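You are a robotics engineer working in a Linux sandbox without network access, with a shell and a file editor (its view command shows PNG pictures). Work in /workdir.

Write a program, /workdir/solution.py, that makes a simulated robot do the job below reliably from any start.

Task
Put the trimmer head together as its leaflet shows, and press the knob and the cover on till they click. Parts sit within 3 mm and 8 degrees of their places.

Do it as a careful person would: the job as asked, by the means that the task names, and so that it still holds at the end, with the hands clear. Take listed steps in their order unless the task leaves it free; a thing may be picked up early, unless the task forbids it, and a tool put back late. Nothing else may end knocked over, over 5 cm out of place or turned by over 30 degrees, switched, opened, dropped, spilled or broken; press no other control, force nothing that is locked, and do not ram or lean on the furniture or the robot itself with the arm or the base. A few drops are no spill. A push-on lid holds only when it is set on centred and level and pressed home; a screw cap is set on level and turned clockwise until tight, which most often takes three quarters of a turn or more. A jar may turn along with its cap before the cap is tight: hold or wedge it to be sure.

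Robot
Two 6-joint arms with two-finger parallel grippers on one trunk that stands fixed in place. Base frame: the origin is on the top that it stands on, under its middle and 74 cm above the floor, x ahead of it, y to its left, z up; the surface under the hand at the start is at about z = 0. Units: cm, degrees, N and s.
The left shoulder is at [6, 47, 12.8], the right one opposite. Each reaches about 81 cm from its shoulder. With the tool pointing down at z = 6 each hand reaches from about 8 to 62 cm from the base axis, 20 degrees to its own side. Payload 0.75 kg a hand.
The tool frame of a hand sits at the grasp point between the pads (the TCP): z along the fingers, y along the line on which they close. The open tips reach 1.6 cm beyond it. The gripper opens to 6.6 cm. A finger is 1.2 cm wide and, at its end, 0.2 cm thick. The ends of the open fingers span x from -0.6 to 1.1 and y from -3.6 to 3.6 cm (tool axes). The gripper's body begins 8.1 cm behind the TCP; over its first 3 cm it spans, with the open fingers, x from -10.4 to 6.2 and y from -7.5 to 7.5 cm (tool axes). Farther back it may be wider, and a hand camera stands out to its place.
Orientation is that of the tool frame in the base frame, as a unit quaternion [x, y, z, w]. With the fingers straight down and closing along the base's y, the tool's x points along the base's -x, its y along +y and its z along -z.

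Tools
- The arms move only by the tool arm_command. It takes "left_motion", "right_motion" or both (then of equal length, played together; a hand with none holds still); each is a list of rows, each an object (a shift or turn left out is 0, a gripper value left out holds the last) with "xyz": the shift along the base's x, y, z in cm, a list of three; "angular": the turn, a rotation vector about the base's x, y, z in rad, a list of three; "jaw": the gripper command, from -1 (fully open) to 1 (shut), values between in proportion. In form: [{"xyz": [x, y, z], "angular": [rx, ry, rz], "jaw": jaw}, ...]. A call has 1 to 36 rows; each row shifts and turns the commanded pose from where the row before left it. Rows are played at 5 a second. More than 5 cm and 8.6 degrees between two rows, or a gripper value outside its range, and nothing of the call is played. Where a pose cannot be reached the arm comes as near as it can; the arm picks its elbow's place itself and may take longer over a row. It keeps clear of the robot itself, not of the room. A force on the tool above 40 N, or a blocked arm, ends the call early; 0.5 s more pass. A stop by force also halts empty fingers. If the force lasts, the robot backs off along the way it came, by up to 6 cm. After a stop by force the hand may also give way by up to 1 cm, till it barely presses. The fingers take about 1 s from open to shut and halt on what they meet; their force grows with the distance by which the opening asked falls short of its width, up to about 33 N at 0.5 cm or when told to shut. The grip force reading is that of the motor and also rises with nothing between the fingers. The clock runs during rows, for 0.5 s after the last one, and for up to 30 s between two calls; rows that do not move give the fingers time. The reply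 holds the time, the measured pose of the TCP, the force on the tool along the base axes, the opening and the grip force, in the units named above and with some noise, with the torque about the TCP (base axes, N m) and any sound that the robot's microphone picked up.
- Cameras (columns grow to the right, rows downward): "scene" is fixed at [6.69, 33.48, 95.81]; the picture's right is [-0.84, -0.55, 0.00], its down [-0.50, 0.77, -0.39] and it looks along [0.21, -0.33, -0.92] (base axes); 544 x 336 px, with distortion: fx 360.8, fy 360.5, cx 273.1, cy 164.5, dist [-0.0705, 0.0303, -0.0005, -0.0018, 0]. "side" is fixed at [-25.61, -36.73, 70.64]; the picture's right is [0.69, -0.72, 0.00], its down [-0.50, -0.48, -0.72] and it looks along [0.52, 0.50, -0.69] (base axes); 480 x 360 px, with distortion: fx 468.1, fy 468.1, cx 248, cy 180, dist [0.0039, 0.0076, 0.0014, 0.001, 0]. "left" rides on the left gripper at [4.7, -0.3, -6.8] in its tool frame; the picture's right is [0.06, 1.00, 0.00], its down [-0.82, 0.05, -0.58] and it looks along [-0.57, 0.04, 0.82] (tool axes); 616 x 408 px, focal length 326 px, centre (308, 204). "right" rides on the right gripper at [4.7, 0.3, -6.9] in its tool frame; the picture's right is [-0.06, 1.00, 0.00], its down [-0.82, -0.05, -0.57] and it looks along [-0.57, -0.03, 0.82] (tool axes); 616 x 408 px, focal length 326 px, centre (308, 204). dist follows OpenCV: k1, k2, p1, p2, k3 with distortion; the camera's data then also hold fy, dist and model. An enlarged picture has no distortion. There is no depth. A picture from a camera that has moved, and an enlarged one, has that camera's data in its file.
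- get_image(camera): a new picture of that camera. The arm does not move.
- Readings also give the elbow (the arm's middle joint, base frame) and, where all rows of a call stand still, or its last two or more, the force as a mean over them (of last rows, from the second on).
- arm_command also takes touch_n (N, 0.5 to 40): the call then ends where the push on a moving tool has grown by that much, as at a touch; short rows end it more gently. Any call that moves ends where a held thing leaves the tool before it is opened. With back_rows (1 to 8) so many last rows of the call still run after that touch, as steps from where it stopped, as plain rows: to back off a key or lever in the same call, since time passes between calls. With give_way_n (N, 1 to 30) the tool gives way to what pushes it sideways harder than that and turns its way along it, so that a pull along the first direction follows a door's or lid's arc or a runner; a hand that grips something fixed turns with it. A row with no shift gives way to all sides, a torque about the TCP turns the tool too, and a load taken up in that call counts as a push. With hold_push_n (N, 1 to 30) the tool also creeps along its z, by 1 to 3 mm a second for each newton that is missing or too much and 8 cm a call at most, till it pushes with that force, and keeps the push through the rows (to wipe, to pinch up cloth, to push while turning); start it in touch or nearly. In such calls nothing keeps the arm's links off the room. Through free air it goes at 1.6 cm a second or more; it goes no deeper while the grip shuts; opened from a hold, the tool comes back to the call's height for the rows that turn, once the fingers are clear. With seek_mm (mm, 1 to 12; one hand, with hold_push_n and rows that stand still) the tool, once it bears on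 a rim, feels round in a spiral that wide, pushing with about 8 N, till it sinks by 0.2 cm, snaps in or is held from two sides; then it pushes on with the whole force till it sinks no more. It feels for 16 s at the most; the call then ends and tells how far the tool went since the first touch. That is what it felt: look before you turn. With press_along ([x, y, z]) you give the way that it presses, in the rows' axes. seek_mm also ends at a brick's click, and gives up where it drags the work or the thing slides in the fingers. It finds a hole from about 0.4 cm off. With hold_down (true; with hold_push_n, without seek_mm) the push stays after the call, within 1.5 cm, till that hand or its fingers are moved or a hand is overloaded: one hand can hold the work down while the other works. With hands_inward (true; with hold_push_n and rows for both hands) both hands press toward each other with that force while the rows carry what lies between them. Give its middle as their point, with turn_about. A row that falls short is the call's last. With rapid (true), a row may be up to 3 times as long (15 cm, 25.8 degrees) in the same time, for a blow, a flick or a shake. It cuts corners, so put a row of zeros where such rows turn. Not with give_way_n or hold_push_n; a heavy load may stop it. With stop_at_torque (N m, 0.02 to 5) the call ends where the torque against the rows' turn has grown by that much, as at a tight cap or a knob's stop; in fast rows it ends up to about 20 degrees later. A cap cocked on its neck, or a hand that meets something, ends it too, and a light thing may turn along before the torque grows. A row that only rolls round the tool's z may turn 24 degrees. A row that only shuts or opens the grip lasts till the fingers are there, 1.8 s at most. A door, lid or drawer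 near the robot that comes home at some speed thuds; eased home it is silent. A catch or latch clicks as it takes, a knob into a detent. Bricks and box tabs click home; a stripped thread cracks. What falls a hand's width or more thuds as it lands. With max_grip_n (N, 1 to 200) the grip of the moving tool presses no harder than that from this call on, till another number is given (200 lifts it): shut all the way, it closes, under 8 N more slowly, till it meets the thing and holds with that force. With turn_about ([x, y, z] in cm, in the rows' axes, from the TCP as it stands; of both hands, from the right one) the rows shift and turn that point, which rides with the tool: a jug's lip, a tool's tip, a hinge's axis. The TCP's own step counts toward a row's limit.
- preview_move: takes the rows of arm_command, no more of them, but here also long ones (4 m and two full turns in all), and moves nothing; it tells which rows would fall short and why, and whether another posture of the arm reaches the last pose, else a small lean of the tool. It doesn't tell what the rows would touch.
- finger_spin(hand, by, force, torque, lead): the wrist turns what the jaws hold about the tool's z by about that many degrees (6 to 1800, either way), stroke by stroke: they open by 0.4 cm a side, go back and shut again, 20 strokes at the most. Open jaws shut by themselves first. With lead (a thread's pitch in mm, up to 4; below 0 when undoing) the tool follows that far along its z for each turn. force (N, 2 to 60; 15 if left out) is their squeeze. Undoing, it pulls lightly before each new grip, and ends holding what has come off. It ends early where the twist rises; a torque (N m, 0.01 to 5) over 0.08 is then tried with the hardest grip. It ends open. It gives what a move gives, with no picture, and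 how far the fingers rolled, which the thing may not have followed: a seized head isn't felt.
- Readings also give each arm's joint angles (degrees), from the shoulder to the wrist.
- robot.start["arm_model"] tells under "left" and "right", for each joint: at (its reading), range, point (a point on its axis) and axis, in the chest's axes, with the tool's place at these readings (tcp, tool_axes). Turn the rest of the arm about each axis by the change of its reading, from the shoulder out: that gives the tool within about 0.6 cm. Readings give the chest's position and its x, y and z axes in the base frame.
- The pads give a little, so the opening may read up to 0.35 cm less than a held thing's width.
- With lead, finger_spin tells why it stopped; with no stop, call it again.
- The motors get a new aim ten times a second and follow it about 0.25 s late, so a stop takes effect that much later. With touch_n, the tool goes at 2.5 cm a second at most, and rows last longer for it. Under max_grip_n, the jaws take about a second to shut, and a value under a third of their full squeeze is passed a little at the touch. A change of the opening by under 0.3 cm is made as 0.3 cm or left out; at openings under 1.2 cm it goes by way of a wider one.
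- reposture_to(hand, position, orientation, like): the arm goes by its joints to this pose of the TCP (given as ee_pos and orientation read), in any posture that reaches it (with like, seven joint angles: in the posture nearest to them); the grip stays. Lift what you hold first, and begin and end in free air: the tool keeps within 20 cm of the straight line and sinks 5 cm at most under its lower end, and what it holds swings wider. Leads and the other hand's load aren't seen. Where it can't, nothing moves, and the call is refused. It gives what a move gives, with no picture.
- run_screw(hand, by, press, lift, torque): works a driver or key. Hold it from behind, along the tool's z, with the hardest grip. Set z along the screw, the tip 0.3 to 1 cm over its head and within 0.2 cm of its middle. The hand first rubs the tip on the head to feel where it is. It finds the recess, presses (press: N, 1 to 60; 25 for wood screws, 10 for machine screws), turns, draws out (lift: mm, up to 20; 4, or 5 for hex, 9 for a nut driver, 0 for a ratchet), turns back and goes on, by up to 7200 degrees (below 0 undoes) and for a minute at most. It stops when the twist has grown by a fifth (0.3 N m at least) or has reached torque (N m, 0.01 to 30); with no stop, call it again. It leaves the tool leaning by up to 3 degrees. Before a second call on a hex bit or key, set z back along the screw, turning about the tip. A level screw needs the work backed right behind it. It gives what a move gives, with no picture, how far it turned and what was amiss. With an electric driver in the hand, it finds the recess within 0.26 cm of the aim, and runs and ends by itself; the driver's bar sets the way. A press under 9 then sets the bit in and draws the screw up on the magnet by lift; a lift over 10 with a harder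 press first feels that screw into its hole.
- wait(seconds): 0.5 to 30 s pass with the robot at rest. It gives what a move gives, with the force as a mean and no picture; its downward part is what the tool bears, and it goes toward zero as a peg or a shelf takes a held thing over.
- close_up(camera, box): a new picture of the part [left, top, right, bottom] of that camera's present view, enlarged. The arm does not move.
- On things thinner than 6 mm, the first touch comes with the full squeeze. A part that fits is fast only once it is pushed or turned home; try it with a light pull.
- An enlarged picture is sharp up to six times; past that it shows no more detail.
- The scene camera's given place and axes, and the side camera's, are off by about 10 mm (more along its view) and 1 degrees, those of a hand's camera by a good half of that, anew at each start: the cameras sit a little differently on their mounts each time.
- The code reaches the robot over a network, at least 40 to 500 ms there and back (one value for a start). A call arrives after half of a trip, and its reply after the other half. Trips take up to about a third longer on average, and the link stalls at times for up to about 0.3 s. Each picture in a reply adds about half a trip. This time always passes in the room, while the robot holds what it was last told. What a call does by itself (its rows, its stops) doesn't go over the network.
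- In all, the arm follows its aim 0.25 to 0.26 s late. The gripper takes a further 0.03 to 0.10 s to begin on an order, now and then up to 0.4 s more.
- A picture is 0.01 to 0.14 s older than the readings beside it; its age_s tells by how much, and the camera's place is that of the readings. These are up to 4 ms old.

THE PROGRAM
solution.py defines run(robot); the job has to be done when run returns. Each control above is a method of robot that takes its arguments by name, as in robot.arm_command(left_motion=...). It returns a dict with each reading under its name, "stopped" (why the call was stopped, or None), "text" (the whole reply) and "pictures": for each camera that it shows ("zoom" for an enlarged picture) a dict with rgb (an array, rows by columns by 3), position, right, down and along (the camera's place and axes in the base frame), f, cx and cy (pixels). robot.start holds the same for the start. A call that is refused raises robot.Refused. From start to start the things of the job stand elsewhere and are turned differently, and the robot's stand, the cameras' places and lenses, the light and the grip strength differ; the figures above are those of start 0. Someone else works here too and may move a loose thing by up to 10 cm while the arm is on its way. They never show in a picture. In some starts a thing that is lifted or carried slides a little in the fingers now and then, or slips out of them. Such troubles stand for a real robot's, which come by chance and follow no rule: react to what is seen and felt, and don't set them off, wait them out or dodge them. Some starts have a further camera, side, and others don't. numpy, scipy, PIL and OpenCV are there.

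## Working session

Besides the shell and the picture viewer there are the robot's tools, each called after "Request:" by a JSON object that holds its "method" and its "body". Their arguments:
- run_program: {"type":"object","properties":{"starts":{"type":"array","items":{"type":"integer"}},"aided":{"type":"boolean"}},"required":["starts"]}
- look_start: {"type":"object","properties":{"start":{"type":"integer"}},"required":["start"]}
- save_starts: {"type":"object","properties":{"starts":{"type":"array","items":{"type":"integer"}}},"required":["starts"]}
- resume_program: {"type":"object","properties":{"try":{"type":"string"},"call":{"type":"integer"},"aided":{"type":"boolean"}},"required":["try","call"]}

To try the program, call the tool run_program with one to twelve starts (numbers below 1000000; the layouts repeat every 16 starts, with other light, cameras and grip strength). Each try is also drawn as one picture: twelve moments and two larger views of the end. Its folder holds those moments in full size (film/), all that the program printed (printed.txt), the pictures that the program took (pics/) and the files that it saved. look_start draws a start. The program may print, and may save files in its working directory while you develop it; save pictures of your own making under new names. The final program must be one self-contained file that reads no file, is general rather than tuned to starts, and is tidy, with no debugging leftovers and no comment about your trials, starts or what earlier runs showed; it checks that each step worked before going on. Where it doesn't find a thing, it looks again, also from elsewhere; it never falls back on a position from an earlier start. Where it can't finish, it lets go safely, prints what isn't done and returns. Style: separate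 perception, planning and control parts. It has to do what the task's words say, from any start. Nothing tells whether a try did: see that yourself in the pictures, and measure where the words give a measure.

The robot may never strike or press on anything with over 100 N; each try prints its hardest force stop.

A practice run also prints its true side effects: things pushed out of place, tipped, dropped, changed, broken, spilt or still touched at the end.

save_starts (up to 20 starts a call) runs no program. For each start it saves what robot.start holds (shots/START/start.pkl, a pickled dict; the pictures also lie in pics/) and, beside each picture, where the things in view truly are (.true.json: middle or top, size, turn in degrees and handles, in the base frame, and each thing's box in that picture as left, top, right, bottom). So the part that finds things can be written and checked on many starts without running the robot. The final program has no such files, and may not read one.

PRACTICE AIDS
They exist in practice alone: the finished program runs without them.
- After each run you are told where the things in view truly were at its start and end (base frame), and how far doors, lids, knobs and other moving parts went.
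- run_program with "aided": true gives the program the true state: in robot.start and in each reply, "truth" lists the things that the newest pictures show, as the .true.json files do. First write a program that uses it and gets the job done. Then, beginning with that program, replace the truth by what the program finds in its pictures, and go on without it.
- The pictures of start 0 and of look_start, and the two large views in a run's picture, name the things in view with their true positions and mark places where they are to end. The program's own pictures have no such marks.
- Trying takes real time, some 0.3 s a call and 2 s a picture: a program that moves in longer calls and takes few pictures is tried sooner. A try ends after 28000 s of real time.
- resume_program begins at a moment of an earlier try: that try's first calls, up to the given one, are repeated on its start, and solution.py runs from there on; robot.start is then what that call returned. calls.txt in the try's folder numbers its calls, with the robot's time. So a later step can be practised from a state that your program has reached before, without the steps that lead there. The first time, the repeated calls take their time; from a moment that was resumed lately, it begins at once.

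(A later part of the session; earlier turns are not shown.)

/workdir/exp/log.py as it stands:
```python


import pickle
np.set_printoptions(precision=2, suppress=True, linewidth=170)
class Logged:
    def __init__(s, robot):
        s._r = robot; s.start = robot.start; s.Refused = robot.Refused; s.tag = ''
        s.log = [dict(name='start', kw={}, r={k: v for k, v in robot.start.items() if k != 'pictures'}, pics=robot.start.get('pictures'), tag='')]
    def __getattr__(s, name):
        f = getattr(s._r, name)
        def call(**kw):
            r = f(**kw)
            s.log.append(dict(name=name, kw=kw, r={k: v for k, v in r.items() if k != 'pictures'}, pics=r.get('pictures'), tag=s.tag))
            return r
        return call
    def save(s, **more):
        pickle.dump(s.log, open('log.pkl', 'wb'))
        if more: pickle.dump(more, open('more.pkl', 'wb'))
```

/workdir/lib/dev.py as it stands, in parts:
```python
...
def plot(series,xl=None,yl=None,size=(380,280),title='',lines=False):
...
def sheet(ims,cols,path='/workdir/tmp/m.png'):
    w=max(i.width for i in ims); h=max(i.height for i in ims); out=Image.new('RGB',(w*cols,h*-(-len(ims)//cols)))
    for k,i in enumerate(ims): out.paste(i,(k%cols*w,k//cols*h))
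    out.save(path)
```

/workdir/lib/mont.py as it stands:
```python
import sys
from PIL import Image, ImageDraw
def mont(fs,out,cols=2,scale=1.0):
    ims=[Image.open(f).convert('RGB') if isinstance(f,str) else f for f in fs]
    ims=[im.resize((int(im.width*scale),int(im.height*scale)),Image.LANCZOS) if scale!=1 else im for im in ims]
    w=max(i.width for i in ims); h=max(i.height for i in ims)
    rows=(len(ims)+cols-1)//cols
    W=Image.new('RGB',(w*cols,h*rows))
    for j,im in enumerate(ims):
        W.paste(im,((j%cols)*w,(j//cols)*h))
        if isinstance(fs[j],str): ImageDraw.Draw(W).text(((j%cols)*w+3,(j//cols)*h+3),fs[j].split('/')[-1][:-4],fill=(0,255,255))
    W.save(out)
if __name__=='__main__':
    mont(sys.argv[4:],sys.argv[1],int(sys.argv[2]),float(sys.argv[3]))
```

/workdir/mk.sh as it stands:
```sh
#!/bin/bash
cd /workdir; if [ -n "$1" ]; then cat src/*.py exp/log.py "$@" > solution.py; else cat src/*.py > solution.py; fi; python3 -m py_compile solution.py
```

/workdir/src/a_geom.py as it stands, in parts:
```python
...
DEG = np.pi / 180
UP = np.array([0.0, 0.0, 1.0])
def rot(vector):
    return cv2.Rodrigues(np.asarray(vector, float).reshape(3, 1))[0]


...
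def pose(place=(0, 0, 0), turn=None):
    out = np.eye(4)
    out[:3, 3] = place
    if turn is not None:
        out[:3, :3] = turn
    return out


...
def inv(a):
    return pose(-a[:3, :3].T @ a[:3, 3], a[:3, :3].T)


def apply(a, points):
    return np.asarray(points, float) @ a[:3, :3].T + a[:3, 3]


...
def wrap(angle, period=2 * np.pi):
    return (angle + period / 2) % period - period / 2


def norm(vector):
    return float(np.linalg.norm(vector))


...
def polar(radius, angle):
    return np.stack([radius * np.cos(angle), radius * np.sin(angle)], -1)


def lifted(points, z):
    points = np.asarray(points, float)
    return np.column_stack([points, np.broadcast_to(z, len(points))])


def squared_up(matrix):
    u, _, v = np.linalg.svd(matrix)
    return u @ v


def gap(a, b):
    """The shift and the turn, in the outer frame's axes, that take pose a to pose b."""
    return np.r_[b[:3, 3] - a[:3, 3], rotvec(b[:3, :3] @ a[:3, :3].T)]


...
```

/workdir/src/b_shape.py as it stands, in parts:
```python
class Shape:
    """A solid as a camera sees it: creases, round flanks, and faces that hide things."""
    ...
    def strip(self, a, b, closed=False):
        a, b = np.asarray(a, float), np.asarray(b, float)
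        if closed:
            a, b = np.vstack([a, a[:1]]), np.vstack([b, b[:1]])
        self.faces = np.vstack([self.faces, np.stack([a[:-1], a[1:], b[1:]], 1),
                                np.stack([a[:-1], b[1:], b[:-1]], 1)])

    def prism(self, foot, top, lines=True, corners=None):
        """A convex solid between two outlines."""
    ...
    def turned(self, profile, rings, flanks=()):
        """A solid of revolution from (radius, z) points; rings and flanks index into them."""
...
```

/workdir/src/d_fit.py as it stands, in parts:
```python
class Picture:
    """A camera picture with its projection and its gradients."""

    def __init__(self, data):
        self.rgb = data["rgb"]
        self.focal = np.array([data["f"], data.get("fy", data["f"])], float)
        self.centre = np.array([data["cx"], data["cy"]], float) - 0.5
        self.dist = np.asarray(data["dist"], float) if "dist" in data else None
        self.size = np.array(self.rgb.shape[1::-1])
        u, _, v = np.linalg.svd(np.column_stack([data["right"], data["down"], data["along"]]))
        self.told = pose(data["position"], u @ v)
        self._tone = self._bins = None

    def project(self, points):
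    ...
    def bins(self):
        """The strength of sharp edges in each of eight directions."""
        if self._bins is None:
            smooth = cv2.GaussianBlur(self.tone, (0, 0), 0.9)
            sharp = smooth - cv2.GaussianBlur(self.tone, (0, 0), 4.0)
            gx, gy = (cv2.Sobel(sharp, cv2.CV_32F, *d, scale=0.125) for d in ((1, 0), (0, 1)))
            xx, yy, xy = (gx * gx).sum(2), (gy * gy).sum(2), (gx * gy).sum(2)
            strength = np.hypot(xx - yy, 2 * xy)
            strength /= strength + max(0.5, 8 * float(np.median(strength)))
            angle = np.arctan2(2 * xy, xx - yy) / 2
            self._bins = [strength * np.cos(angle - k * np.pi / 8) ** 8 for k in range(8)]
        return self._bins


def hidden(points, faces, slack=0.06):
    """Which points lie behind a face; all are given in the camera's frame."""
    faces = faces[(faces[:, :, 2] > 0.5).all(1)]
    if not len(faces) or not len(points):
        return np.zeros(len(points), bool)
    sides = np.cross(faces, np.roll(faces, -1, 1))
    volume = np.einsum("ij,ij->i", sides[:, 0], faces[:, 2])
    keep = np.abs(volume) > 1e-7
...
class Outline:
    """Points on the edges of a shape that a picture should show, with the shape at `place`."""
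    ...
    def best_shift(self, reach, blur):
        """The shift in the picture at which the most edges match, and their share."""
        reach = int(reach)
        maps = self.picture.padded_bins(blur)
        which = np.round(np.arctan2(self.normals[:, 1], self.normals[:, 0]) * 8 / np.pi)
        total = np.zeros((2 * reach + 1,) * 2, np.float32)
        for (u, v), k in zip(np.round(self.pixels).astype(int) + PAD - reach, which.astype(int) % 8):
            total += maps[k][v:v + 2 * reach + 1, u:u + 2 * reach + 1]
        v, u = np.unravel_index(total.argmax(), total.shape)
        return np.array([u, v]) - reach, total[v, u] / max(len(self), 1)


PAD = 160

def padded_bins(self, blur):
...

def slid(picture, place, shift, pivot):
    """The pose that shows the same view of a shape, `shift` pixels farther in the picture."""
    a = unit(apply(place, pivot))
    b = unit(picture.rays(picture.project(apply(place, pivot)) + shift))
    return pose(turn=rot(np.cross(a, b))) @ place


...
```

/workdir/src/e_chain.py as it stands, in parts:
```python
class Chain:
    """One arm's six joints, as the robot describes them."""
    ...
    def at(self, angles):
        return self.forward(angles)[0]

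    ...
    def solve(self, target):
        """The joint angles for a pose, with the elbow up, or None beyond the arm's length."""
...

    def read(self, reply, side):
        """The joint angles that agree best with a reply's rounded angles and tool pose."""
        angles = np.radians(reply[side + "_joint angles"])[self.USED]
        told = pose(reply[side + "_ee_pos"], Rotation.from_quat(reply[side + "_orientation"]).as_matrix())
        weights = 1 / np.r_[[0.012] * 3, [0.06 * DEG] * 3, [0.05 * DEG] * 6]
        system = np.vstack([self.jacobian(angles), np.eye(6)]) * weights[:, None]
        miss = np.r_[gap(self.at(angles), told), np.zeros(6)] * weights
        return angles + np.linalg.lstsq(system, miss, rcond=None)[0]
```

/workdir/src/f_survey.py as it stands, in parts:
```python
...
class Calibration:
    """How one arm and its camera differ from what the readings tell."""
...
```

View /workdir/tmp/m.png

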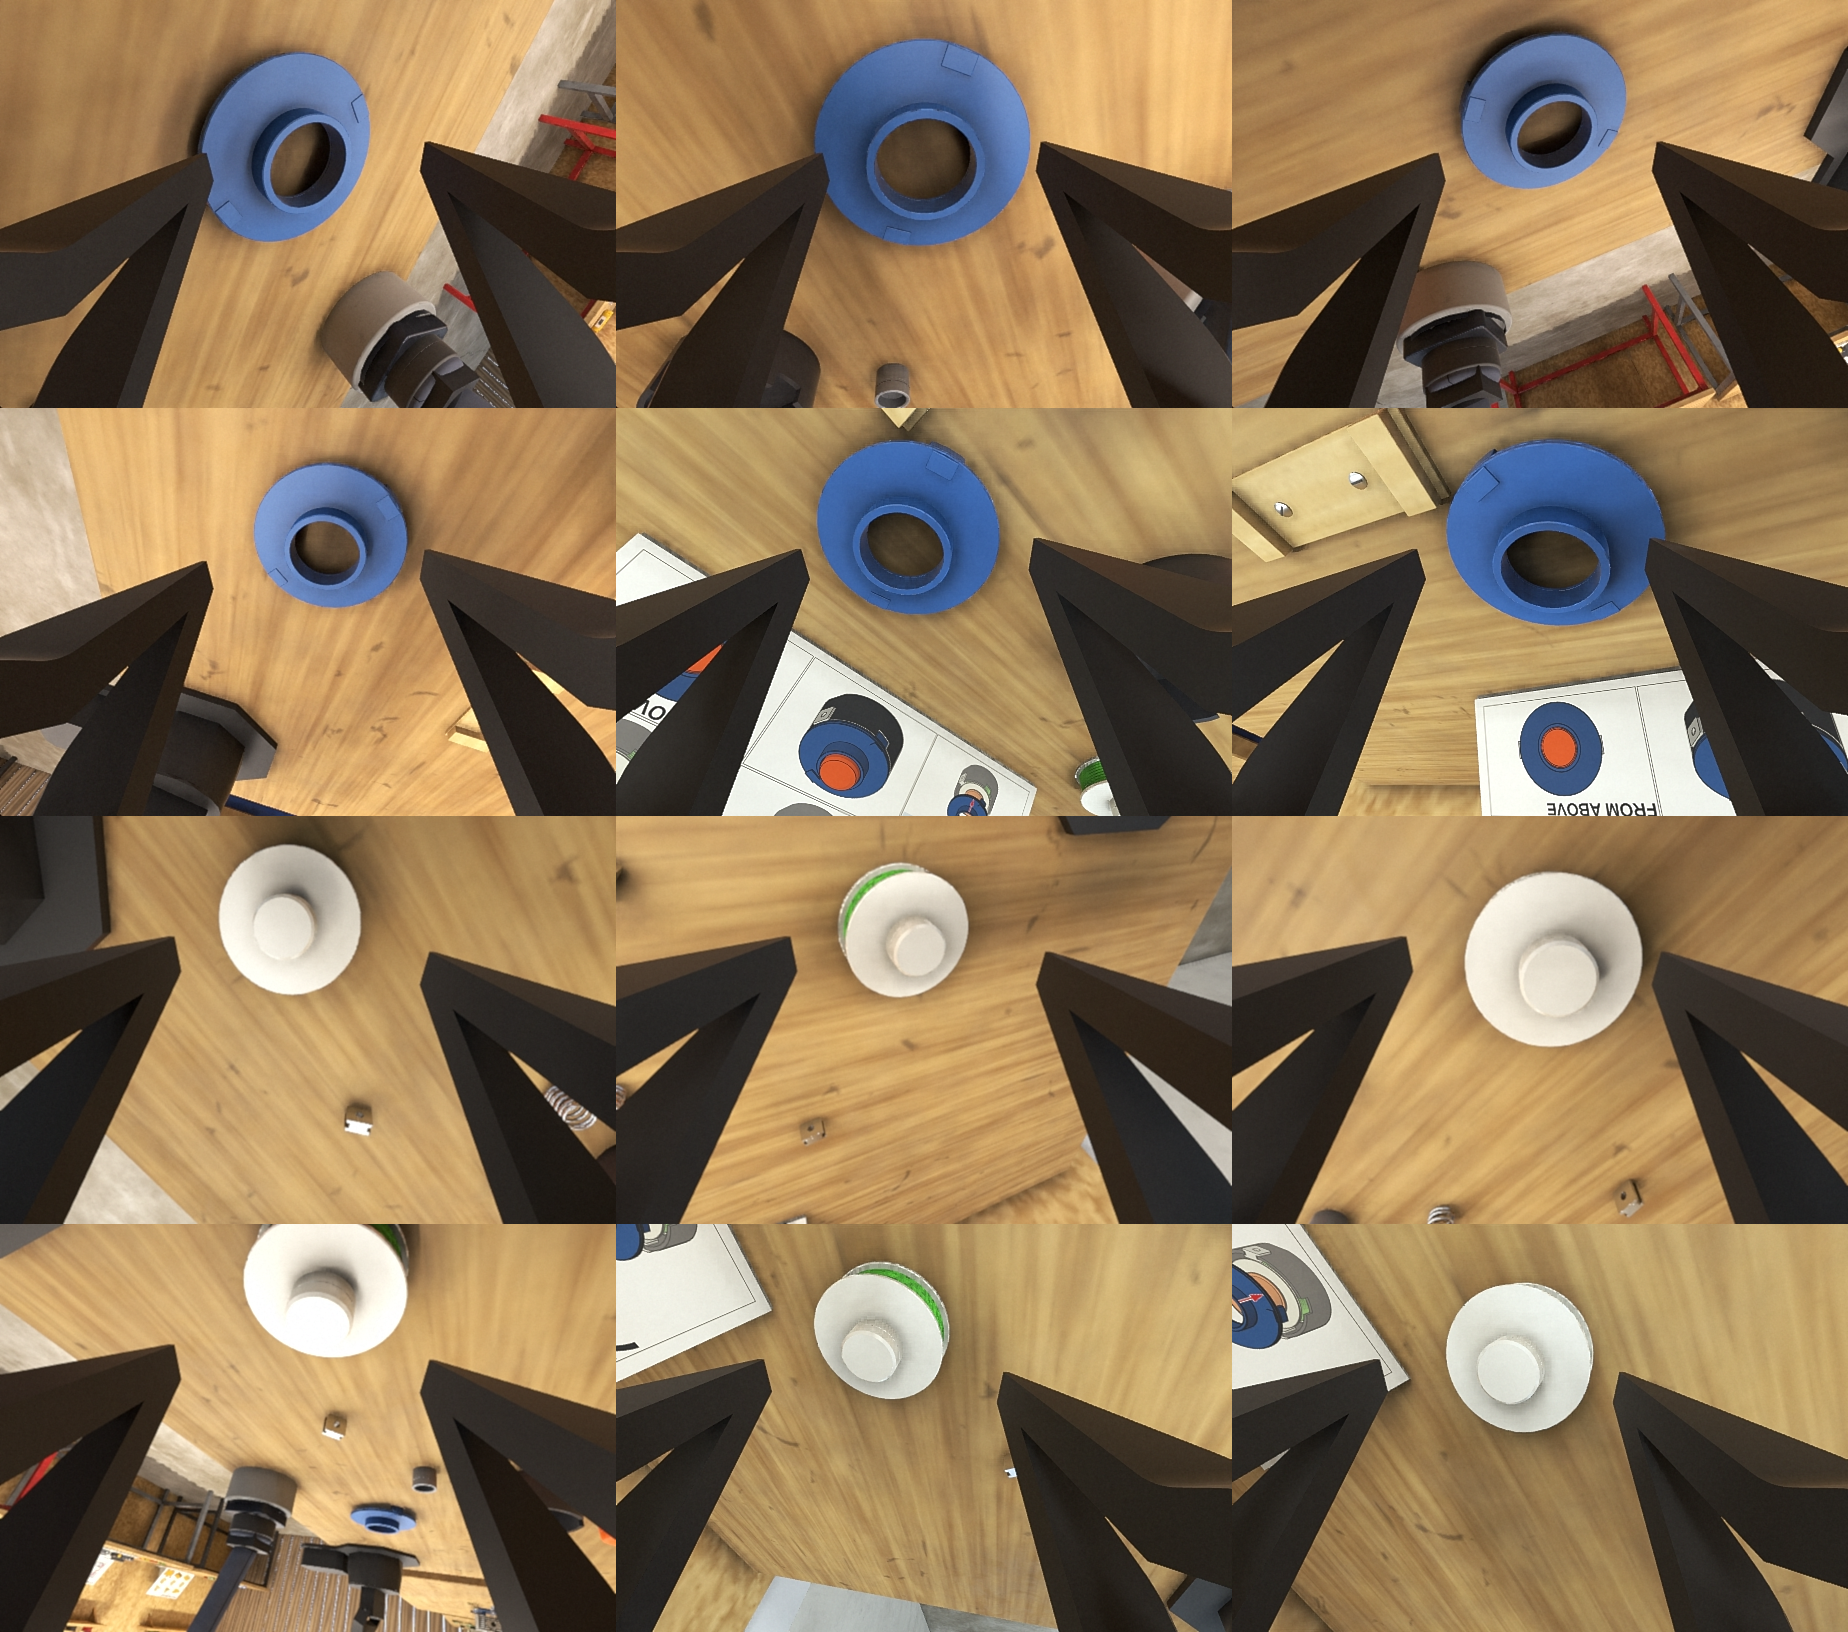

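```bash
cd /workdir && python3 - <<'EOF'
s=open('src/e_chain.py').read()
i=s.index('    def read(self')
s=s[:i]+'''    def agree(self, angles, tool):
        """The joint angles that agree best with rounded angles and a rounded pose of the tool."""
        weights = 1 / np.r_[[0.012] * 3, [0.06 * DEG] * 3, [0.05 * DEG] * 6]
        system = np.vstack([self.jacobian(angles), np.eye(6)]) * weights[:, None]
        miss = np.r_[gap(self.at(angles), tool), np.zeros(6)] * weights
        return angles + np.linalg.lstsq(system, miss, rcond=None)[0]

    def read(self, reply, side):
        turn = Rotation.from_quat(reply[side + "_orientation"]).as_matrix()
        return self.agree(np.radians(reply[side + "_joint angles"])[self.USED], pose(reply[side + "_ee_pos"], turn))
'''
open('src/e_chain.py','w').write(s)
s=open('src/d_fit.py').read()
a=s.index('PAD = 160'); b=s.index('def slid(')
s=s[:a]+s[b:]
s=s.replace('''    """A camera picture with its projection and its gradients."""
''','''    """A camera picture with its projection and its gradients."""

    PAD = 160
''')
s=s.replace('''        u, _, v = np.linalg.svd(np.column_stack([data["right"], data["down"], data["along"]]))
        self.told = pose(data["position"], u @ v)
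        self._tone = self._bins = None
''','''        self.told = pose(data["position"], squared_up(np.column_stack([data["right"], data["down"], data["along"]])))
        self._tone, self._bins, self._maps = None, None, {}
''')
s=s.replace('''        return self._bins
''','''        return self._bins

    def edge_maps(self, blur):
        """The edges of each direction, widened by `blur` pixels and padded."""
        if blur not in self._maps:
            disc = cv2.getStructuringElement(cv2.MORPH_ELLIPSE, (2 * blur + 1,) * 2)
            self._maps[blur] = [np.pad(cv2.GaussianBlur(cv2.dilate(b, disc), (0, 0), 0.5 + blur / 2), self.PAD)
                                for b in self.bins]
        return self._maps[blur]
''')
s=s.replace("self.picture.padded_bins(blur)","self.picture.edge_maps(blur)").replace("astype(int) + PAD - reach","astype(int) + Picture.PAD - reach").replace("reach = int(reach)\n","reach = int(min(reach, Picture.PAD))\n")
s+='''

def search(picture, shape, guesses, reach, screens=None, blur=3):
    """The guessed poses, each slid to where it matches best within `reach` pixels; the best first."""
    found = []
    for guess in guesses:
        outline = Outline(picture, shape, guess, screens, spacing=7)
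        if len(outline) >= 8:
            shift, score = outline.best_shift(reach, blur)
            found.append((score, slid(picture, guess, shift, outline.points.mean(0))))
    return sorted(found, key=lambda entry: -entry[0])
'''
open('src/d_fit.py','w').write(s)
EOF
cat > src/c_parts.py <<'EOF'


def housing_shape():
    """The x axis runs through the eyelet slots; the notches for the cover lie on the y axis."""
    shape, rim, floor = Shape(), 3.8, 0.4
    for mirror in [(1, 1), (1, -1), (-1, 1), (-1, -1)]:
        walls, slots, notches = [], [], []
        for radius, flat, corner, foot in [(5.2, 5.05, 1.24, 0), (4.8, 4.65, 1.19, floor)]:
            notch = np.arccos(1.06 / radius)
            arc = polar(radius, np.linspace(np.arctan2(corner, flat), notch, 14))
            walls.append(np.vstack([(flat, 0.74), arc]) * mirror)
            slots.append(np.array([(flat, 0), (flat, 0.74)]) * mirror)
            notches.append(polar(radius, np.linspace(np.pi / 2, notch, 4)) * mirror)
            for outline, top in [(walls[-1], rim), (slots[-1], 2.0), (notches[-1], 2.9)]:
                shape.strip(lifted(outline, top), lifted(outline, foot))
                shape.line(lifted(outline, foot))
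        for (outer, inner), top in [(walls, rim), (slots, 2.0), (notches, 2.9)]:
            shape.line(lifted(np.vstack([outer, inner[::-1]]), top), closed=top == rim)
            shape.strip(lifted(outer, top), lifted(inner, top))
            if top < rim:
                cheek = lifted([outer[-1], inner[-1]], top), lifted([outer[-1], inner[-1]], rim)
                shape.strip(*cheek)
                for edge in zip(*cheek):
                    shape.line(edge)
    shape.turned([(0, floor), (4.85, floor)], [])
    shape.flanks.append((5.2, 0, 5.2, 2.9))
    post = polar(0.855, np.arange(6) * 60 * DEG)
    shape.prism(lifted(post, floor), lifted(post, 1.38), lines=False)
    shape.line(lifted(post, 1.38), closed=True)
    shape.turned([(0.74, 1.38), (0.6, 1.56), (0, 1.56)], [1])
    return shape


def eyelet_shape():
    """Two flanges with a web between them; the line's hole runs along x."""
    def section(x, half, corner):
        centres = [(half - corner, 1.8 - corner), (corner - half, 1.8 - corner), (corner - half, corner),
                   (half - corner, corner)]
        outline = np.vstack([polar(corner, (k + np.linspace(0, 1, 4)) * np.pi / 2) + c for k, c in enumerate(centres)])
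        return np.roll(lifted(outline, x), 1, axis=1)

    shape = Shape()
    shape.prism(section(-0.24, 0.705, 0.05), section(0.24, 0.705, 0.05), corners=[])
    for side in (1, -1):
        shape.prism(section(0.24 * side, 1.0, 0.18), section(0.487 * side, 1.0, 0.18), corners=[])
        hole = polar(0.315, np.arange(24) * 15 * DEG) + (0, 0.9)
        shape.line(np.roll(lifted(hole, 0.488 * side), 1, axis=1), closed=True)
        shape.line([(-0.24, 0.69 * side, 1.785), (0.24, 0.69 * side, 1.785)])
    return shape


def turned_shape(profile, rings, flanks):
    shape = Shape()
    shape.turned(profile, rings, flanks)
    return shape


def cover_shape():
    """The y axis runs through the two pads that mark its tabs."""
    shape = turned_shape([(2.28, 0.9), (5.2, 0.9), (5.2, 1.29), (2.68, 1.29), (2.68, 2.6), (2.28, 2.6), (2.28, 0.9)],
                         [0, 1, 2, 3, 4, 5], [1, 3])
    for side in (1, -1):
        shape.line(lifted(np.array([(0.66, 5.1), (0.66, 4.23), (-0.66, 4.23), (-0.66, 5.1)]) * side, 1.41))
    return shape


def finger_shape(opening):
    """Both fingers, in the tool's frame."""
    shape = Shape()
    for side in (1, -1):
        def point(x, up, out=0.0):
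            return x, side * (0.506 * opening - 0.027 + 0.099 * up + out), 1.6 - up

        def section(up, half, thick):
            return np.array([point(half, up), point(-half, up), point(-half, up, thick), point(half, up, thick)])

        tip, knuckle = section(0, 0.507, 0.163), section(4, 1.62, 1.6)
        shape.prism(tip, knuckle, lines=False)
        shape.line(tip, closed=True)
        for k in (0, 1, 3):
            shape.line([tip[k], knuckle[k]])
        shape.line([point(0.63, 3.98, -0.002), point(0, 1.78, -0.002), point(-1.11, 5.78, -0.002)])
        sections = [knuckle, section(4.9, 1.9, 2.05), section(5.5, 2.8, 2.3), section(7.5, 2.9, 2.2)]
        for a, b in zip(sections, sections[1:]):
            shape.prism(a, b, lines=False)
    slant = pose((0.36, 0, 1.6), rot([0, 4.4 * DEG, 0])) @ pose((0, 0, -1.6))
    shape.faces, shape.creases = apply(slant, shape.faces), apply(slant, shape.creases)
    return shape


class Kind:
    """A kind of part: its looks, its symmetry, and where the fingertips take it."""

    def __init__(self, name, shape, radius, height, period=None, width=None, hold=None):
        self.name, self.shape, self.radius, self.height = name, shape, radius, height
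        self.period, self.width, self.hold = period, width, hold
        self.middle = np.array([0, 0, height / 2])


HOUSING = Kind("housing", housing_shape(), 5.2, 3.8, np.pi)
EYELET = Kind("eyelet", eyelet_shape(), 1.1, 1.8, np.pi, width=0.975, hold=0.6)
HUB = Kind("hub", turned_shape([(0, 0), (1.3, 0), (1.3, 2.2), (1.1, 2.2), (1.1, 1.3), (0, 1.3)], [1, 2, 3, 4], [1]),
           1.3, 2.2, width=2.6, hold=0.8)
SPRING = Kind("spring", turned_shape([(0.8, 0), (1.0, 0), (1.0, 2.6), (0.8, 2.6)], [1, 2, 3], [1]),
              1.0, 2.6, width=2.0, hold=1.3)
SPOOL = Kind("spool", turned_shape([(0, 0), (4.15, 0), (4.15, 0.25), (3.83, 0.25), (3.83, 2.3), (4.15, 2.3), (4.15, 2.55),
                                    (1.7, 2.55), (1.7, 4.1), (1.5, 4.3), (0, 4.3)], [1, 2, 5, 6, 7, 8, 9], [1, 3, 5, 7]),
             4.15, 4.3, width=3.4, hold=2.9)
KNOB = Kind("knob", turned_shape([(0, 0), (2.6, 0), (2.6, 0.25), (2.2, 0.25), (2.2, 2.0), (2.05, 2.8), (0, 2.8)],
                                 [1, 2, 3, 5], [1, 3, 4]), 2.6, 2.8, width=4.4, hold=0.9)
COVER = Kind("cover", cover_shape(), 5.2, 2.6, np.pi, width=5.36, hold=1.6)
EOF
cat > src/h_arm.py <<'EOF'


# ----------------------------------------------------------------------------
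# Control
# ----------------------------------------------------------------------------

TIP = np.array([0.33, 0, 1.6])


def hand_down(yaw, lean=(0, 0)):
    """The tool's axes with the fingers down, turned by yaw, and then leant about the base's x and y."""
    return rot([*lean, 0]) @ rot(UP * yaw) @ np.diag([-1.0, 1, -1])


class Arm:
    """Moves one arm so that its tool truly gets where it should, in spite of the joints' friction."""

    LAG = np.radians([0.35, 0.68, 0.3, 0, 0, 0])
    GRAIN = np.radians([0.2, 0.25, 0.25, 0, 0, 0])
    FLICK = np.radians([0, 0, 0, 0, 0, 1.5])

    def __init__(self, robot, side):
        self.robot, self.side = robot, side
        self.chain = Chain(robot.start, side)
        self.take(robot.start)
        self.aim, self.bias = self.angles.copy(), np.zeros(6)
        told = Picture(robot.start["pictures"][side]).told
        self.calibration = Calibration(self.chain, inv(self.chain.at(self.angles)) @ told)

    def take(self, reply):
        self.reply, self.angles = reply, self.chain.read(reply, self.side)
        self.opening = reply[self.side + "_gripper_width"]

    @property
    def tool(self):
        return self.calibration.tool(self.angles)

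    def play(self, aims, opening=None, **options):
        """Sends joint aims as rows; tells whether they all ran."""
        rows = []
        for aim in aims:
            step = gap(self.chain.at(self.aim), self.chain.at(aim))
            pieces = int(max(norm(step[:3]) / 4.9, norm(step[3:]) / 0.145)) + 1
            rows += [{"xyz": (step[:3] / pieces).tolist(), "angular": (step[3:] / pieces).tolist()}] * pieces
            self.aim = aim
        if opening is not None:
            rows[0] = dict(rows[0], jaw=float(np.clip(1 - opening / 3.3, -1, 1)))
        for first in range(0, len(rows), 36):
            self.take(self.robot.arm_command(**{self.side + "_motion": rows[first:first + 36]}, **options))
            if self.reply["stopped"] or "out of reach" in self.reply["text"]:
                self.aim = self.angles + self.bias
                return False
        return True

    def follow(self, path, opening=None, **options):
        """Takes the joints along a path, each led by as much as its friction holds it back."""
        before = self.angles
        steps = np.diff([before, *path], axis=0)
        ways = np.sign(steps) * (np.abs(steps).sum(0) > self.GRAIN)
        aims = [angles + self.bias + self.LAG * way for angles, way in zip(path, ways)]
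        if not self.play(aims + [aims[-1] + self.FLICK, aims[-1]], opening, **options):
            return False
        gain = np.r_[0.7 * np.abs(ways[-1, :3]), 0.3, 0.3, 0.3]
        self.bias = self.bias + gain * np.clip(path[-1] - self.angles, -DEG, DEG)
        return True

    def line(self, target, pace=3.5):
        """Joint angles along a straight way to a pose, easing out at its end."""
        start, goal = self.tool, self.calibration.angles(target)
        swing = max(norm(gap(start, target)[3:]), np.abs(goal - self.angles).max())
        count = int(1.3 * max(norm(target[:3, 3] - start[:3, 3]) / pace, swing / 0.12)) + 1
        path = []
        for share in np.sin(np.arange(1, count + 1) / count * np.pi / 2):
            blend = self.angles + share * (goal - self.angles)
            place = start[:3, 3] + share * (target[:3, 3] - start[:3, 3])
            angles = self.calibration.angles(pose(place, self.calibration.tool(blend)[:3, :3]))
            path.append(blend if angles is None else blend + wrap(angles - blend))
        return path

    def go(self, target, pace=3.5, opening=None):
        return self.follow(self.line(target, pace), opening)

    def trimmed(self, target, point):
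        """Angles for a pose, with the wrist making up for steps too small for the large joints."""
        goal = self.calibration.angles(target)
        stuck = np.where(np.abs(goal - self.angles) > self.GRAIN, 0, self.angles - goal)
        jacobian = self.chain.jacobian(goal, point)[[0, 1, 5]]
        return goal + stuck - np.r_[0, 0, 0, np.linalg.lstsq(jacobian[:, 3:], jacobian @ stuck, rcond=None)[0]]

    def miss(self, target, point):
        return apply(target, point) - apply(self.tool, point)

    def settle(self, target, point=TIP, within=0.08, height=0.2, tries=8):
        """Corrects till a point of the tool is where the pose has it."""
        for _ in range(tries):
            miss = self.miss(target, point)
            if norm(miss[:2]) < within and abs(miss[2]) < height:
                return True
            self.follow([self.trimmed(target, point)] * 2)
        return False

    def jaws(self, opening, force=None):
        self.play([self.aim] * 6, opening, **({"max_grip_n": force} if force else {}))
EOF
cat > exp/settle.py <<'EOF'
def run(robot):
    robot=Logged(robot); rng=np.random.default_rng(0); out=[]
    for side,sg in(('right',-1),('left',1)):
        A=Arm(robot,side); home=A.tool
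        for k in range(14):
            while True:
                T=pose((rng.uniform(18,42),sg*rng.uniform(0,35),13),hand_down(rng.uniform(-3,3))); q=A.calibration.angles(T)
                if q is not None and q[0]<1.28 and q[2]>0.5 and abs(q[5])<2.8 and norm(T[:2,3]-A.chain.shoulder[:2])>25: break
            A.go(T); m0=A.miss(T,TIP); n=len(robot.log); ok=A.settle(T); n=len(robot.log)-n; m1=A.miss(T,TIP)
            T2=pose((0,0,-3))@T; A.go(T2,0.6); m2=A.miss(T2,TIP); n2=len(robot.log); ok2=A.settle(T2); n2=len(robot.log)-n2
            T3=pose((0,0,-0.5))@T2; A.go(T3,0.3); m3=A.miss(T3,TIP)
            print(side[0],'r %.0f'%norm(T[:2,3]-A.chain.shoulder[:2]),m0,n,ok,m1,'down',m2,n2,ok2,m3,'rot',gap(A.tool,T3)[3:]/DEG,'bias',A.bias/DEG)
        A.go(pose((30,sg*47,25),hand_down(0)))
    robot.save()
EOF
./mk.sh exp/settle.py
```

```text
(no output)
```

Request:
{"method": "run_program", "body": {"starts": [7], "aided": true}}

```text
start 7: the program ran to its end; ended at 680 s after 317 calls; force stops 0; side effects: none; picture: runs/013_start7/film.png
truly, at the start (base frame, cm): trimmer head housing middle [36.6, 23.9, 1.9], turned -48.0 degrees; line eyelet middle [16.7, 9.5, 0.9], turned 106.0 degrees; line eyelet middle [22.5, 22.8, 0.9], turned 59.0 degrees; drive hub middle [44.1, 5.7, 1.1], turned -92.0 degrees; bump spring middle [33.9, 11.1, 1.3], turned 137.0 degrees; wound spool middle [22.0, 39.9, 2.2], turned -73.0 degrees; bump knob middle [32.4, 2.3, 1.4], turned 74.0 degrees; spool cover middle [28.9, -22.4, 1.4], turned -78.0 degrees; trimmer head leaflet middle [59.2, -7.7, 13.3], turned -83.0 degrees
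truly, at the end (base frame, cm): trimmer head housing middle [36.6, 23.9, 1.9], turned -48.0 degrees; line eyelet middle [16.7, 9.5, 0.9], turned 106.0 degrees; line eyelet middle [22.5, 22.8, 0.9], turned 59.0 degrees; drive hub middle [44.1, 5.7, 1.1], turned -92.0 degrees; bump spring middle [33.9, 11.1, 1.3], turned 137.0 degrees; wound spool middle [19.8, 33.2, 2.2], turned -71.0 degrees; bump knob middle [32.4, 2.3, 1.4], turned 74.0 degrees; spool cover middle [28.9, -22.4, 1.4], turned -78.0 degrees
3 -0.68] 1 True [ 0.05  0.11 -0.14] rot [-0.04 -0.15  0.2 ] bias [ 0.13 -1.67  1.76 -0.15 -2.6  -0.02]
l r 46 [ 0.15 -0.28  0.73] 8 False [-0.16  0.02  0.28] down [-0.11 -0.09  0.21] 3 True [-0.15  0.   -0.12] rot [0.13 0.03 0.05] bias [ 0.33 -0.9   0.5  -0.97 -1.27  0.47]
l r 45 [-0.25 -0.12 -0.03] 4 True [ 0.02 -0.01  0.01] down [0.   0.02 0.15] 0 True [ 0.02 -0.09 -0.13] rot [-0.32  0.22 -0.01] bias [-0.14 -0.91  0.36  0.66 -1.14 -0.74]
l r 29 [ 0.15  0.14 -0.54] 3 True [ 0.01  0.05 -0.14] down [0.02 0.12 0.1 ] 1 True [ 0.09 -0.11  0.07] rot [-0.1  -0.3  -0.07] bias [-0.04 -1.06  1.06 -0.05 -2.21 -0.1 ]
l r 26 [-0.07 -0.07 -0.16] 2 True [0.01 0.05 0.14] down [-0.05  0.08  0.06] 1 True [-0.18  0.27 -0.13] rot [ 0.48  0.61 -0.1 ] bias [ 0.11 -0.04  0.06  0.01 -0.73 -0.4 ]
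l r 34 [0.16 0.1  0.37] 2 True [-0.   -0.03 -0.01] down [ 0.02 -0.02  0.01] 0 True [ 0.08 -0.04 -0.09] rot [-0.14 -0.13  0.02] bias [-0.06 -0.97  0.9  -0.09 -1.79 -0.38]
l r 47 [-0.06 -0.09  0.48] 8 False [ 0.33 -0.07  0.24] down [ 0.07  0.02 -0.04] 0 True [ 0.16 -0.08  0.1 ] rot [ 0.01  0.03 -0.08] bias [-0.31 -0.99  0.2   0.82 -1.17 -1.03]
l r 37 [ 0.1   0.27 -0.38] 1 True [ 0.    0.06 -0.15] down [ 0.03 -0.1   0.09] 1 True [ 0.03  0.02 -0.08] rot [ 0.15 -0.06  0.45] bias [-0.57 -0.77  0.44  0.73 -1.46 -1.  ]
l r 31 [-0.05  0.   -0.38] 1 True [-0.03 -0.03  0.04] down [ 0.08 -0.06  0.18] 2 True [-0.   -0.06  0.24] rot [-0.32 -0.1  -0.16] bias [-0.63 -0.47  0.04  0.88 -1.07 -1.27]
l r 55 [-0.17 -0.04  0.58] 2 True [ 0.04 -0.01  0.18] down [-0.31 -0.02  0.16] 4 True [ 0.15 -0.37  0.3 ] rot [-0.83 -0.63 -0.08] bias [-0.5  -1.56  0.8   0.81 -1.52 -0.78]
l r 37 [ 0.06 -0.12 -0.58] 5 True [ 0.01  0.02 -0.18] down [ 0.09 -0.08  0.14] 1 True [ 0.01 -0.09 -0.07] rot [0.15 0.11 0.09] bias [-0.04 -1.09  0.71 -0.13 -1.95 -0.09]
l r 44 [-0.01  0.02  0.19] 0 True [-0.01  0.02  0.19] down [-0.13  0.4   0.01] 5 True [-0.03  0.08  0.1 ] rot [0.3  0.21 0.26] bias [ 0.19 -0.63 -0.25 -0.77 -0.74  0.19]
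l r 35 [-0.24 -0.15 -0.49] 8 False [-0.08  0.04 -0.28] down [-0.06 -0.05  0.12] 0 True [-0.04 -0.05 -0.02] rot [0.06 0.22 0.21] bias [ 0.53 -0.36 -0.15 -0.85 -0.8   0.54]
l r 40 [0.11 0.07 0.24] 8 False [-0.21  0.18 -0.17] down [-0.13  0.34 -0.08] 3 True [ 0.02  0.19 -0.27] rot [0.28 0.18 0.44] bias [ 0.05 -1.15  0.94  0.05 -2.01 -0.34]
l r 25 [ 0.11  0.11 -0.38] 8 False [ 0.06 -0.22  0.01] down [ 0.15 -0.17  0.02] 3 True [ 0.09 -0.04 -0.02] rot [-0.09 -0.06  0.31] bias [-0.65 -0.19  0.17  0.88 -1.11 -1.4 ]
```

```bash
cd /workdir && head -16 runs/013_start7/printed.txt; python3 - <<'EOF'
exec(open('/workdir/lib/dev.py').read())
for k in range(16):
    s=pickle.load(open(f'shots/{k}/start.pkl','rb')); print(k,s['left_orientation'],s['right_orientation'],s['left_joint angles'],s['right_joint angles'])
L=pickle.load(open('runs/013_start7/log.pkl','rb'))
print(set(l.split(':')[0] for e in L for l in e['r']['text'].split('\n')))
EOF
```

```text
r r 46 [0.08 0.3  0.6 ] 8 False [-0.13 -0.19  0.39] down [-0.21 -0.04  0.41] 2 True [-0.03 -0.03 -0.11] rot [-0.04  0.   -0.21] bias [ 0.28 -1.32  1.27 -0.39 -2.25  0.01]
r r 34 [-0.08  0.04 -0.24] 8 False [0.38 0.33 0.12] down [0.34 0.26 0.07] 8 False [ 0.13 -0.02 -0.02] rot [-0.14 -0.11 -0.11] bias [ 0.07 -0.01 -0.25  0.52 -0.11 -0.49]
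r r 56 [ 0.19 -0.25  0.87] 8 False [-0.05  0.15  0.29] down [-0.16  0.27  0.43] 6 True [-0.19  0.01  0.18] rot [-0.17 -0.    0.04] bias [ 0.29 -0.34 -1.38 -0.4   0.59  0.04]
r r 37 [-0.13 -0.13 -0.87] 8 False [-0.51 -0.65 -0.76] down [-0.58 -0.72 -0.62] 8 False [-0.36 -0.53 -0.36] rot [-0.87  0.58  0.15] bias [ 0.46 -1.13  0.7  -0.7  -2.23  0.65]
r r 28 [-0.37 -0.09 -0.5 ] 5 True [ 0.04  0.   -0.12] down [ 0.08  0.08 -0.12] 1 True [-0.14 -0.24 -0.21] rot [-0.63  0.51  0.03] bias [ 0.33  0.19 -0.29  0.08 -0.24 -0.02]
r r 43 [0.12 0.12 0.63] 8 False [-0.16 -0.25  0.19] down [-0.1  -0.06  0.22] 2 True [-0.03  0.03 -0.05] rot [ 0.01 -0.02 -0.22] bias [ 0.63 -0.92  0.73 -0.86 -1.87  0.61]
r r 42 [-0.11 -0.08  0.18] 8 False [ 0.25 -0.05  0.02] down [0.26 0.01 0.06] 8 False [ 0.01 -0.15  0.09] rot [-0.13  0.24 -0.35] bias [ 0.41 -0.19 -0.64 -0.4   0.04  0.17]
r r 41 [-0.02 -0.11 -0.27] 8 False [-0.14 -0.32 -0.2 ] down [-0.22 -0.33  0.01] 5 True [-0.02 -0.27 -0.35] rot [-0.35  0.26 -0.55] bias [-0.32 -0.92  0.78  1.11 -1.58 -0.98]
r r 28 [ 0.03 -0.08 -0.35] 4 True [-0.02  0.01  0.01] down [-0.01  0.04  0.25] 1 True [ 0.06 -0.09  0.02] rot [-0.14 -0.18 -0.27] bias [ 0.74 -0.87  0.84 -0.76 -1.85  1.06]
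r r 34 [ 0.19 -0.08  0.22] 8 False [ 0.14 -0.18 -0.01] down [ 0.2  -0.17 -0.2 ] 1 True [0.09 0.04 0.05] rot [ 0.12  0.06 -0.05] bias [-0.27 -0.85  0.71  1.16 -1.64 -1.11]
r r 44 [-0.04 -0.1   0.33] 3 True [-0.07  0.02  0.04] down [ 0.06 -0.05 -0.04] 0 True [ 0.01 -0.09 -0.02] rot [-0.23  0.14 -0.07] bias [-0.33 -0.98  0.54  1.17 -1.2  -0.97]
r r 51 [-0.12 -0.09  0.22] 5 True [ 0.03 -0.06 -0.2 ] down [-0.1   0.08 -0.06] 1 True [-0.02  0.12  0.18] rot [-0.19 -0.09  0.15] bias [-0.   -0.51 -0.62  0.16  0.22 -0.18]
r r 46 [-0.02 -0.04 -0.27] 1 True [-0.02  0.01 -0.15] down [-0.27  0.11 -0.09] 5 True [-0.05 -0.02 -0.19] rot [-0.11 -0.05  0.3 ] bias [-0.22 -0.97  0.63  1.07 -0.97 -0.82]
r r 50 [ 0.07 -0.1   0.26] 3 True [ 0.01 -0.01  0.1 ] down [ 0.02 -0.13 -0.68] 1 True [ 0.05  0.11 -0.14] rot [-0.04 -0.15  0.2 ] bias [ 0.13 -1.67  1.76 -0.15 -2.6  -0.02]
l r 46 [ 0.15 -0.28  0.73] 8 False [-0.16  0.02  0.28] down [-0.11 -0.09  0.21] 3 True [-0.15  0.   -0.12] rot [0.13 0.03 0.05] bias [ 0.33 -0.9   0.5  -0.97 -1.27  0.47]
l r 45 [-0.25 -0.12 -0.03] 4 True [ 0.02 -0.01  0.01] down [0.   0.02 0.15] 0 True [ 0.02 -0.09 -0.13] rot [-0.32  0.22 -0.01] bias [-0.14 -0.91  0.36  0.66 -1.14 -0.74]
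0 [0.002, 1.0, 0.006, -0.008] [-0.004, 1.0, -0.008, -0.006] [41.9, 12.8, 0.0, 75.7, 0.0, 92.6, 41.7] [51.5, 14.6, 0.0, 67.4, 0.1, 99.1, 51.0]
1 [0.002, 1.0, 0.007, -0.008] [-0.003, 1.0, -0.009, -0.007] [41.2, 9.7, 0.0, 80.1, 0.1, 91.5, 40.9] [51.5, 14.3, 0.0, 68.8, 0.0, 98.3, 51.0]
2 [0.001, 1.0, 0.003, -0.009] [-0.005, 1.0, -0.009, -0.006] [14.2, -11.6, 0.0, 82.5, -0.1, 110.2, 14.0] [56.9, 50.4, 0.0, 12.2, 0.1, 118.6, 56.3]
3 [0.003, 1.0, 0.009, -0.007] [-0.002, 1.0, -0.007, -0.008] [55.7, 37.0, 0.0, 37.3, 0.0, 107.1, 55.2] [39.0, 1.0, 0.0, 83.2, 0.0, 97.1, 38.7]
4 [0.003, 1.0, 0.008, -0.006] [-0.003, 1.0, -0.008, -0.006] [51.1, 11.6, 0.0, 77.5, 0.0, 92.1, 50.7] [50.9, 10.9, 0.0, 72.1, 0.0, 98.1, 50.4]
5 [0.001, 1.0, 0.006, -0.008] [-0.005, 1.0, -0.004, -0.003] [37.7, -4.5, 0.0, 90.0, 0.0, 95.7, 37.6] [56.8, 47.6, 0.0, 16.8, 0.0, 116.2, 56.1]
6 [0.002, 1.0, 0.004, -0.009] [-0.004, 1.0, -0.009, -0.005] [23.6, 0.9, 0.0, 91.3, 0.0, 89.0, 23.3] [64.5, 46.3, 0.0, 20.1, 0.1, 114.9, 64.0]
7 [0.002, 1.0, 0.004, -0.008] [-0.003, 1.0, -0.001, -0.01] [27.1, -13.4, 0.0, 102.7, 0.0, 91.7, 26.9] [0.2, -3.7, 0.0, 99.4, -0.1, 85.5, -0.2]
8 [0.003, 1.0, 0.009, -0.007] [-0.003, 1.0, -0.008, -0.005] [50.9, 11.1, 0.0, 78.3, 0.1, 92.0, 50.5] [52.1, 17.5, 0.0, 63.5, 0.0, 100.2, 51.7]
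9 [0.002, 1.0, 0.001, -0.01] [-0.001, 1.0, -0.001, -0.008] [0.1, -3.4, 0.0, 87.0, -0.1, 97.5, -0.2] [10.4, -20.7, 0.0, 102.9, 0.0, 98.8, 10.2]
10 [0.0, 1.0, 0.005, -0.009] [-0.005, 1.0, -0.01, -0.006] [28.9, -6.8, 0.0, 93.1, 0.0, 94.9, 28.9] [62.0, 28.9, 0.0, 41.5, 0.1, 110.9, 61.4]
11 [0.001, 1.0, 0.004, -0.009] [-0.004, 1.0, -0.01, -0.008] [21.5, 8.3, 0.0, 82.0, 0.0, 90.9, 21.4] [55.1, 32.6, 0.0, 45.1, 0.1, 103.7, 54.6]
12 [0.002, 1.0, 0.008, -0.006] [-0.004, 1.0, -0.009, -0.008] [49.9, 5.5, 0.0, 78.1, 0.0, 97.7, 49.6] [51.3, 12.0, 0.0, 77.0, 0.1, 92.3, 50.8]
13 [0.001, 1.0, 0.002, -0.009] [-0.005, 1.0, -0.01, -0.006] [14.2, -10.4, 0.0, 88.1, 0.1, 103.4, 14.1] [64.1, 42.3, 0.0, 27.8, 0.2, 111.4, 63.7]
14 [0.0, 1.0, 0.005, -0.007] [-0.003, 1.0, 0.001, -0.01] [35.8, -11.1, 0.0, 79.9, 0.0, 112.3, 35.8] [0.0, -3.7, 0.0, 99.3, 0.1, 85.5, -0.3]
15 [0.003, 1.0, 0.009, -0.007] [-0.004, 1.0, -0.009, -0.004] [51.3, 14.2, 0.0, 69.1, 0.0, 97.9, 51.0] [61.4, 23.9, 0.0, 49.3, 0.0, 108.0, 61.0]
{'chest position', 'left_contact_force', 'right_contact_force', 'right_elbow', 'left_ft_torque', 'left_orientation', 'right_joint angles', 'left_ee_pos', 'right_gripper_width', 'left_joint angles', 'right_orientation', 'chest axes', "right joints allow a turn about the tool's z of", 'left_elbow', 'clock', 'right_ft_torque', 'right_gripper_force', 'left_gripper_width', 'left_gripper_force', 'right_ee_pos', "left joints allow a turn about the tool's z of"}
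```

```bash
cd /workdir && cat > tmp/t3.py <<'EOF'
exec(open('/workdir/lib/dev.py').read())
L=pickle.load(open('runs/013_start7/log.pkl','rb')); side='right'; C=Chain(L[0]['r'],side)
q=C.read(L[0]['r'],side); P=pose(C.at(q)[:3,3]+(0,0,.8),hand_down(0)); Q=[q];A=[C.solve(P)];N=[0]
for e in L[1:]:
    if side+'_motion' not in e['kw']: continue
    for r in e['kw'][side+'_motion']: P=pose(P[:3,3]+r['xyz'],rot(r['angular'])@P[:3,:3])
    A.append(C.solve(P)); Q.append(C.read(e['r'],side)); N.append(len(e['kw'][side+'_motion']))
A=np.array(A)/DEG;Q=np.array(Q)/DEG; D=A-Q; dq=np.diff(Q,axis=0,prepend=Q[:1]); n=np.arange(len(A))
ims=[plot([(n,D[:,j]),(n,np.clip(dq[:,j],-1,1))],title=f'joint {j}: red aim-q, green step',size=(1500,230),lines=True) for j in range(5)]
sheet(ims,1)
EOF
python3 tmp/t3.py
```

```text
(no output)
```

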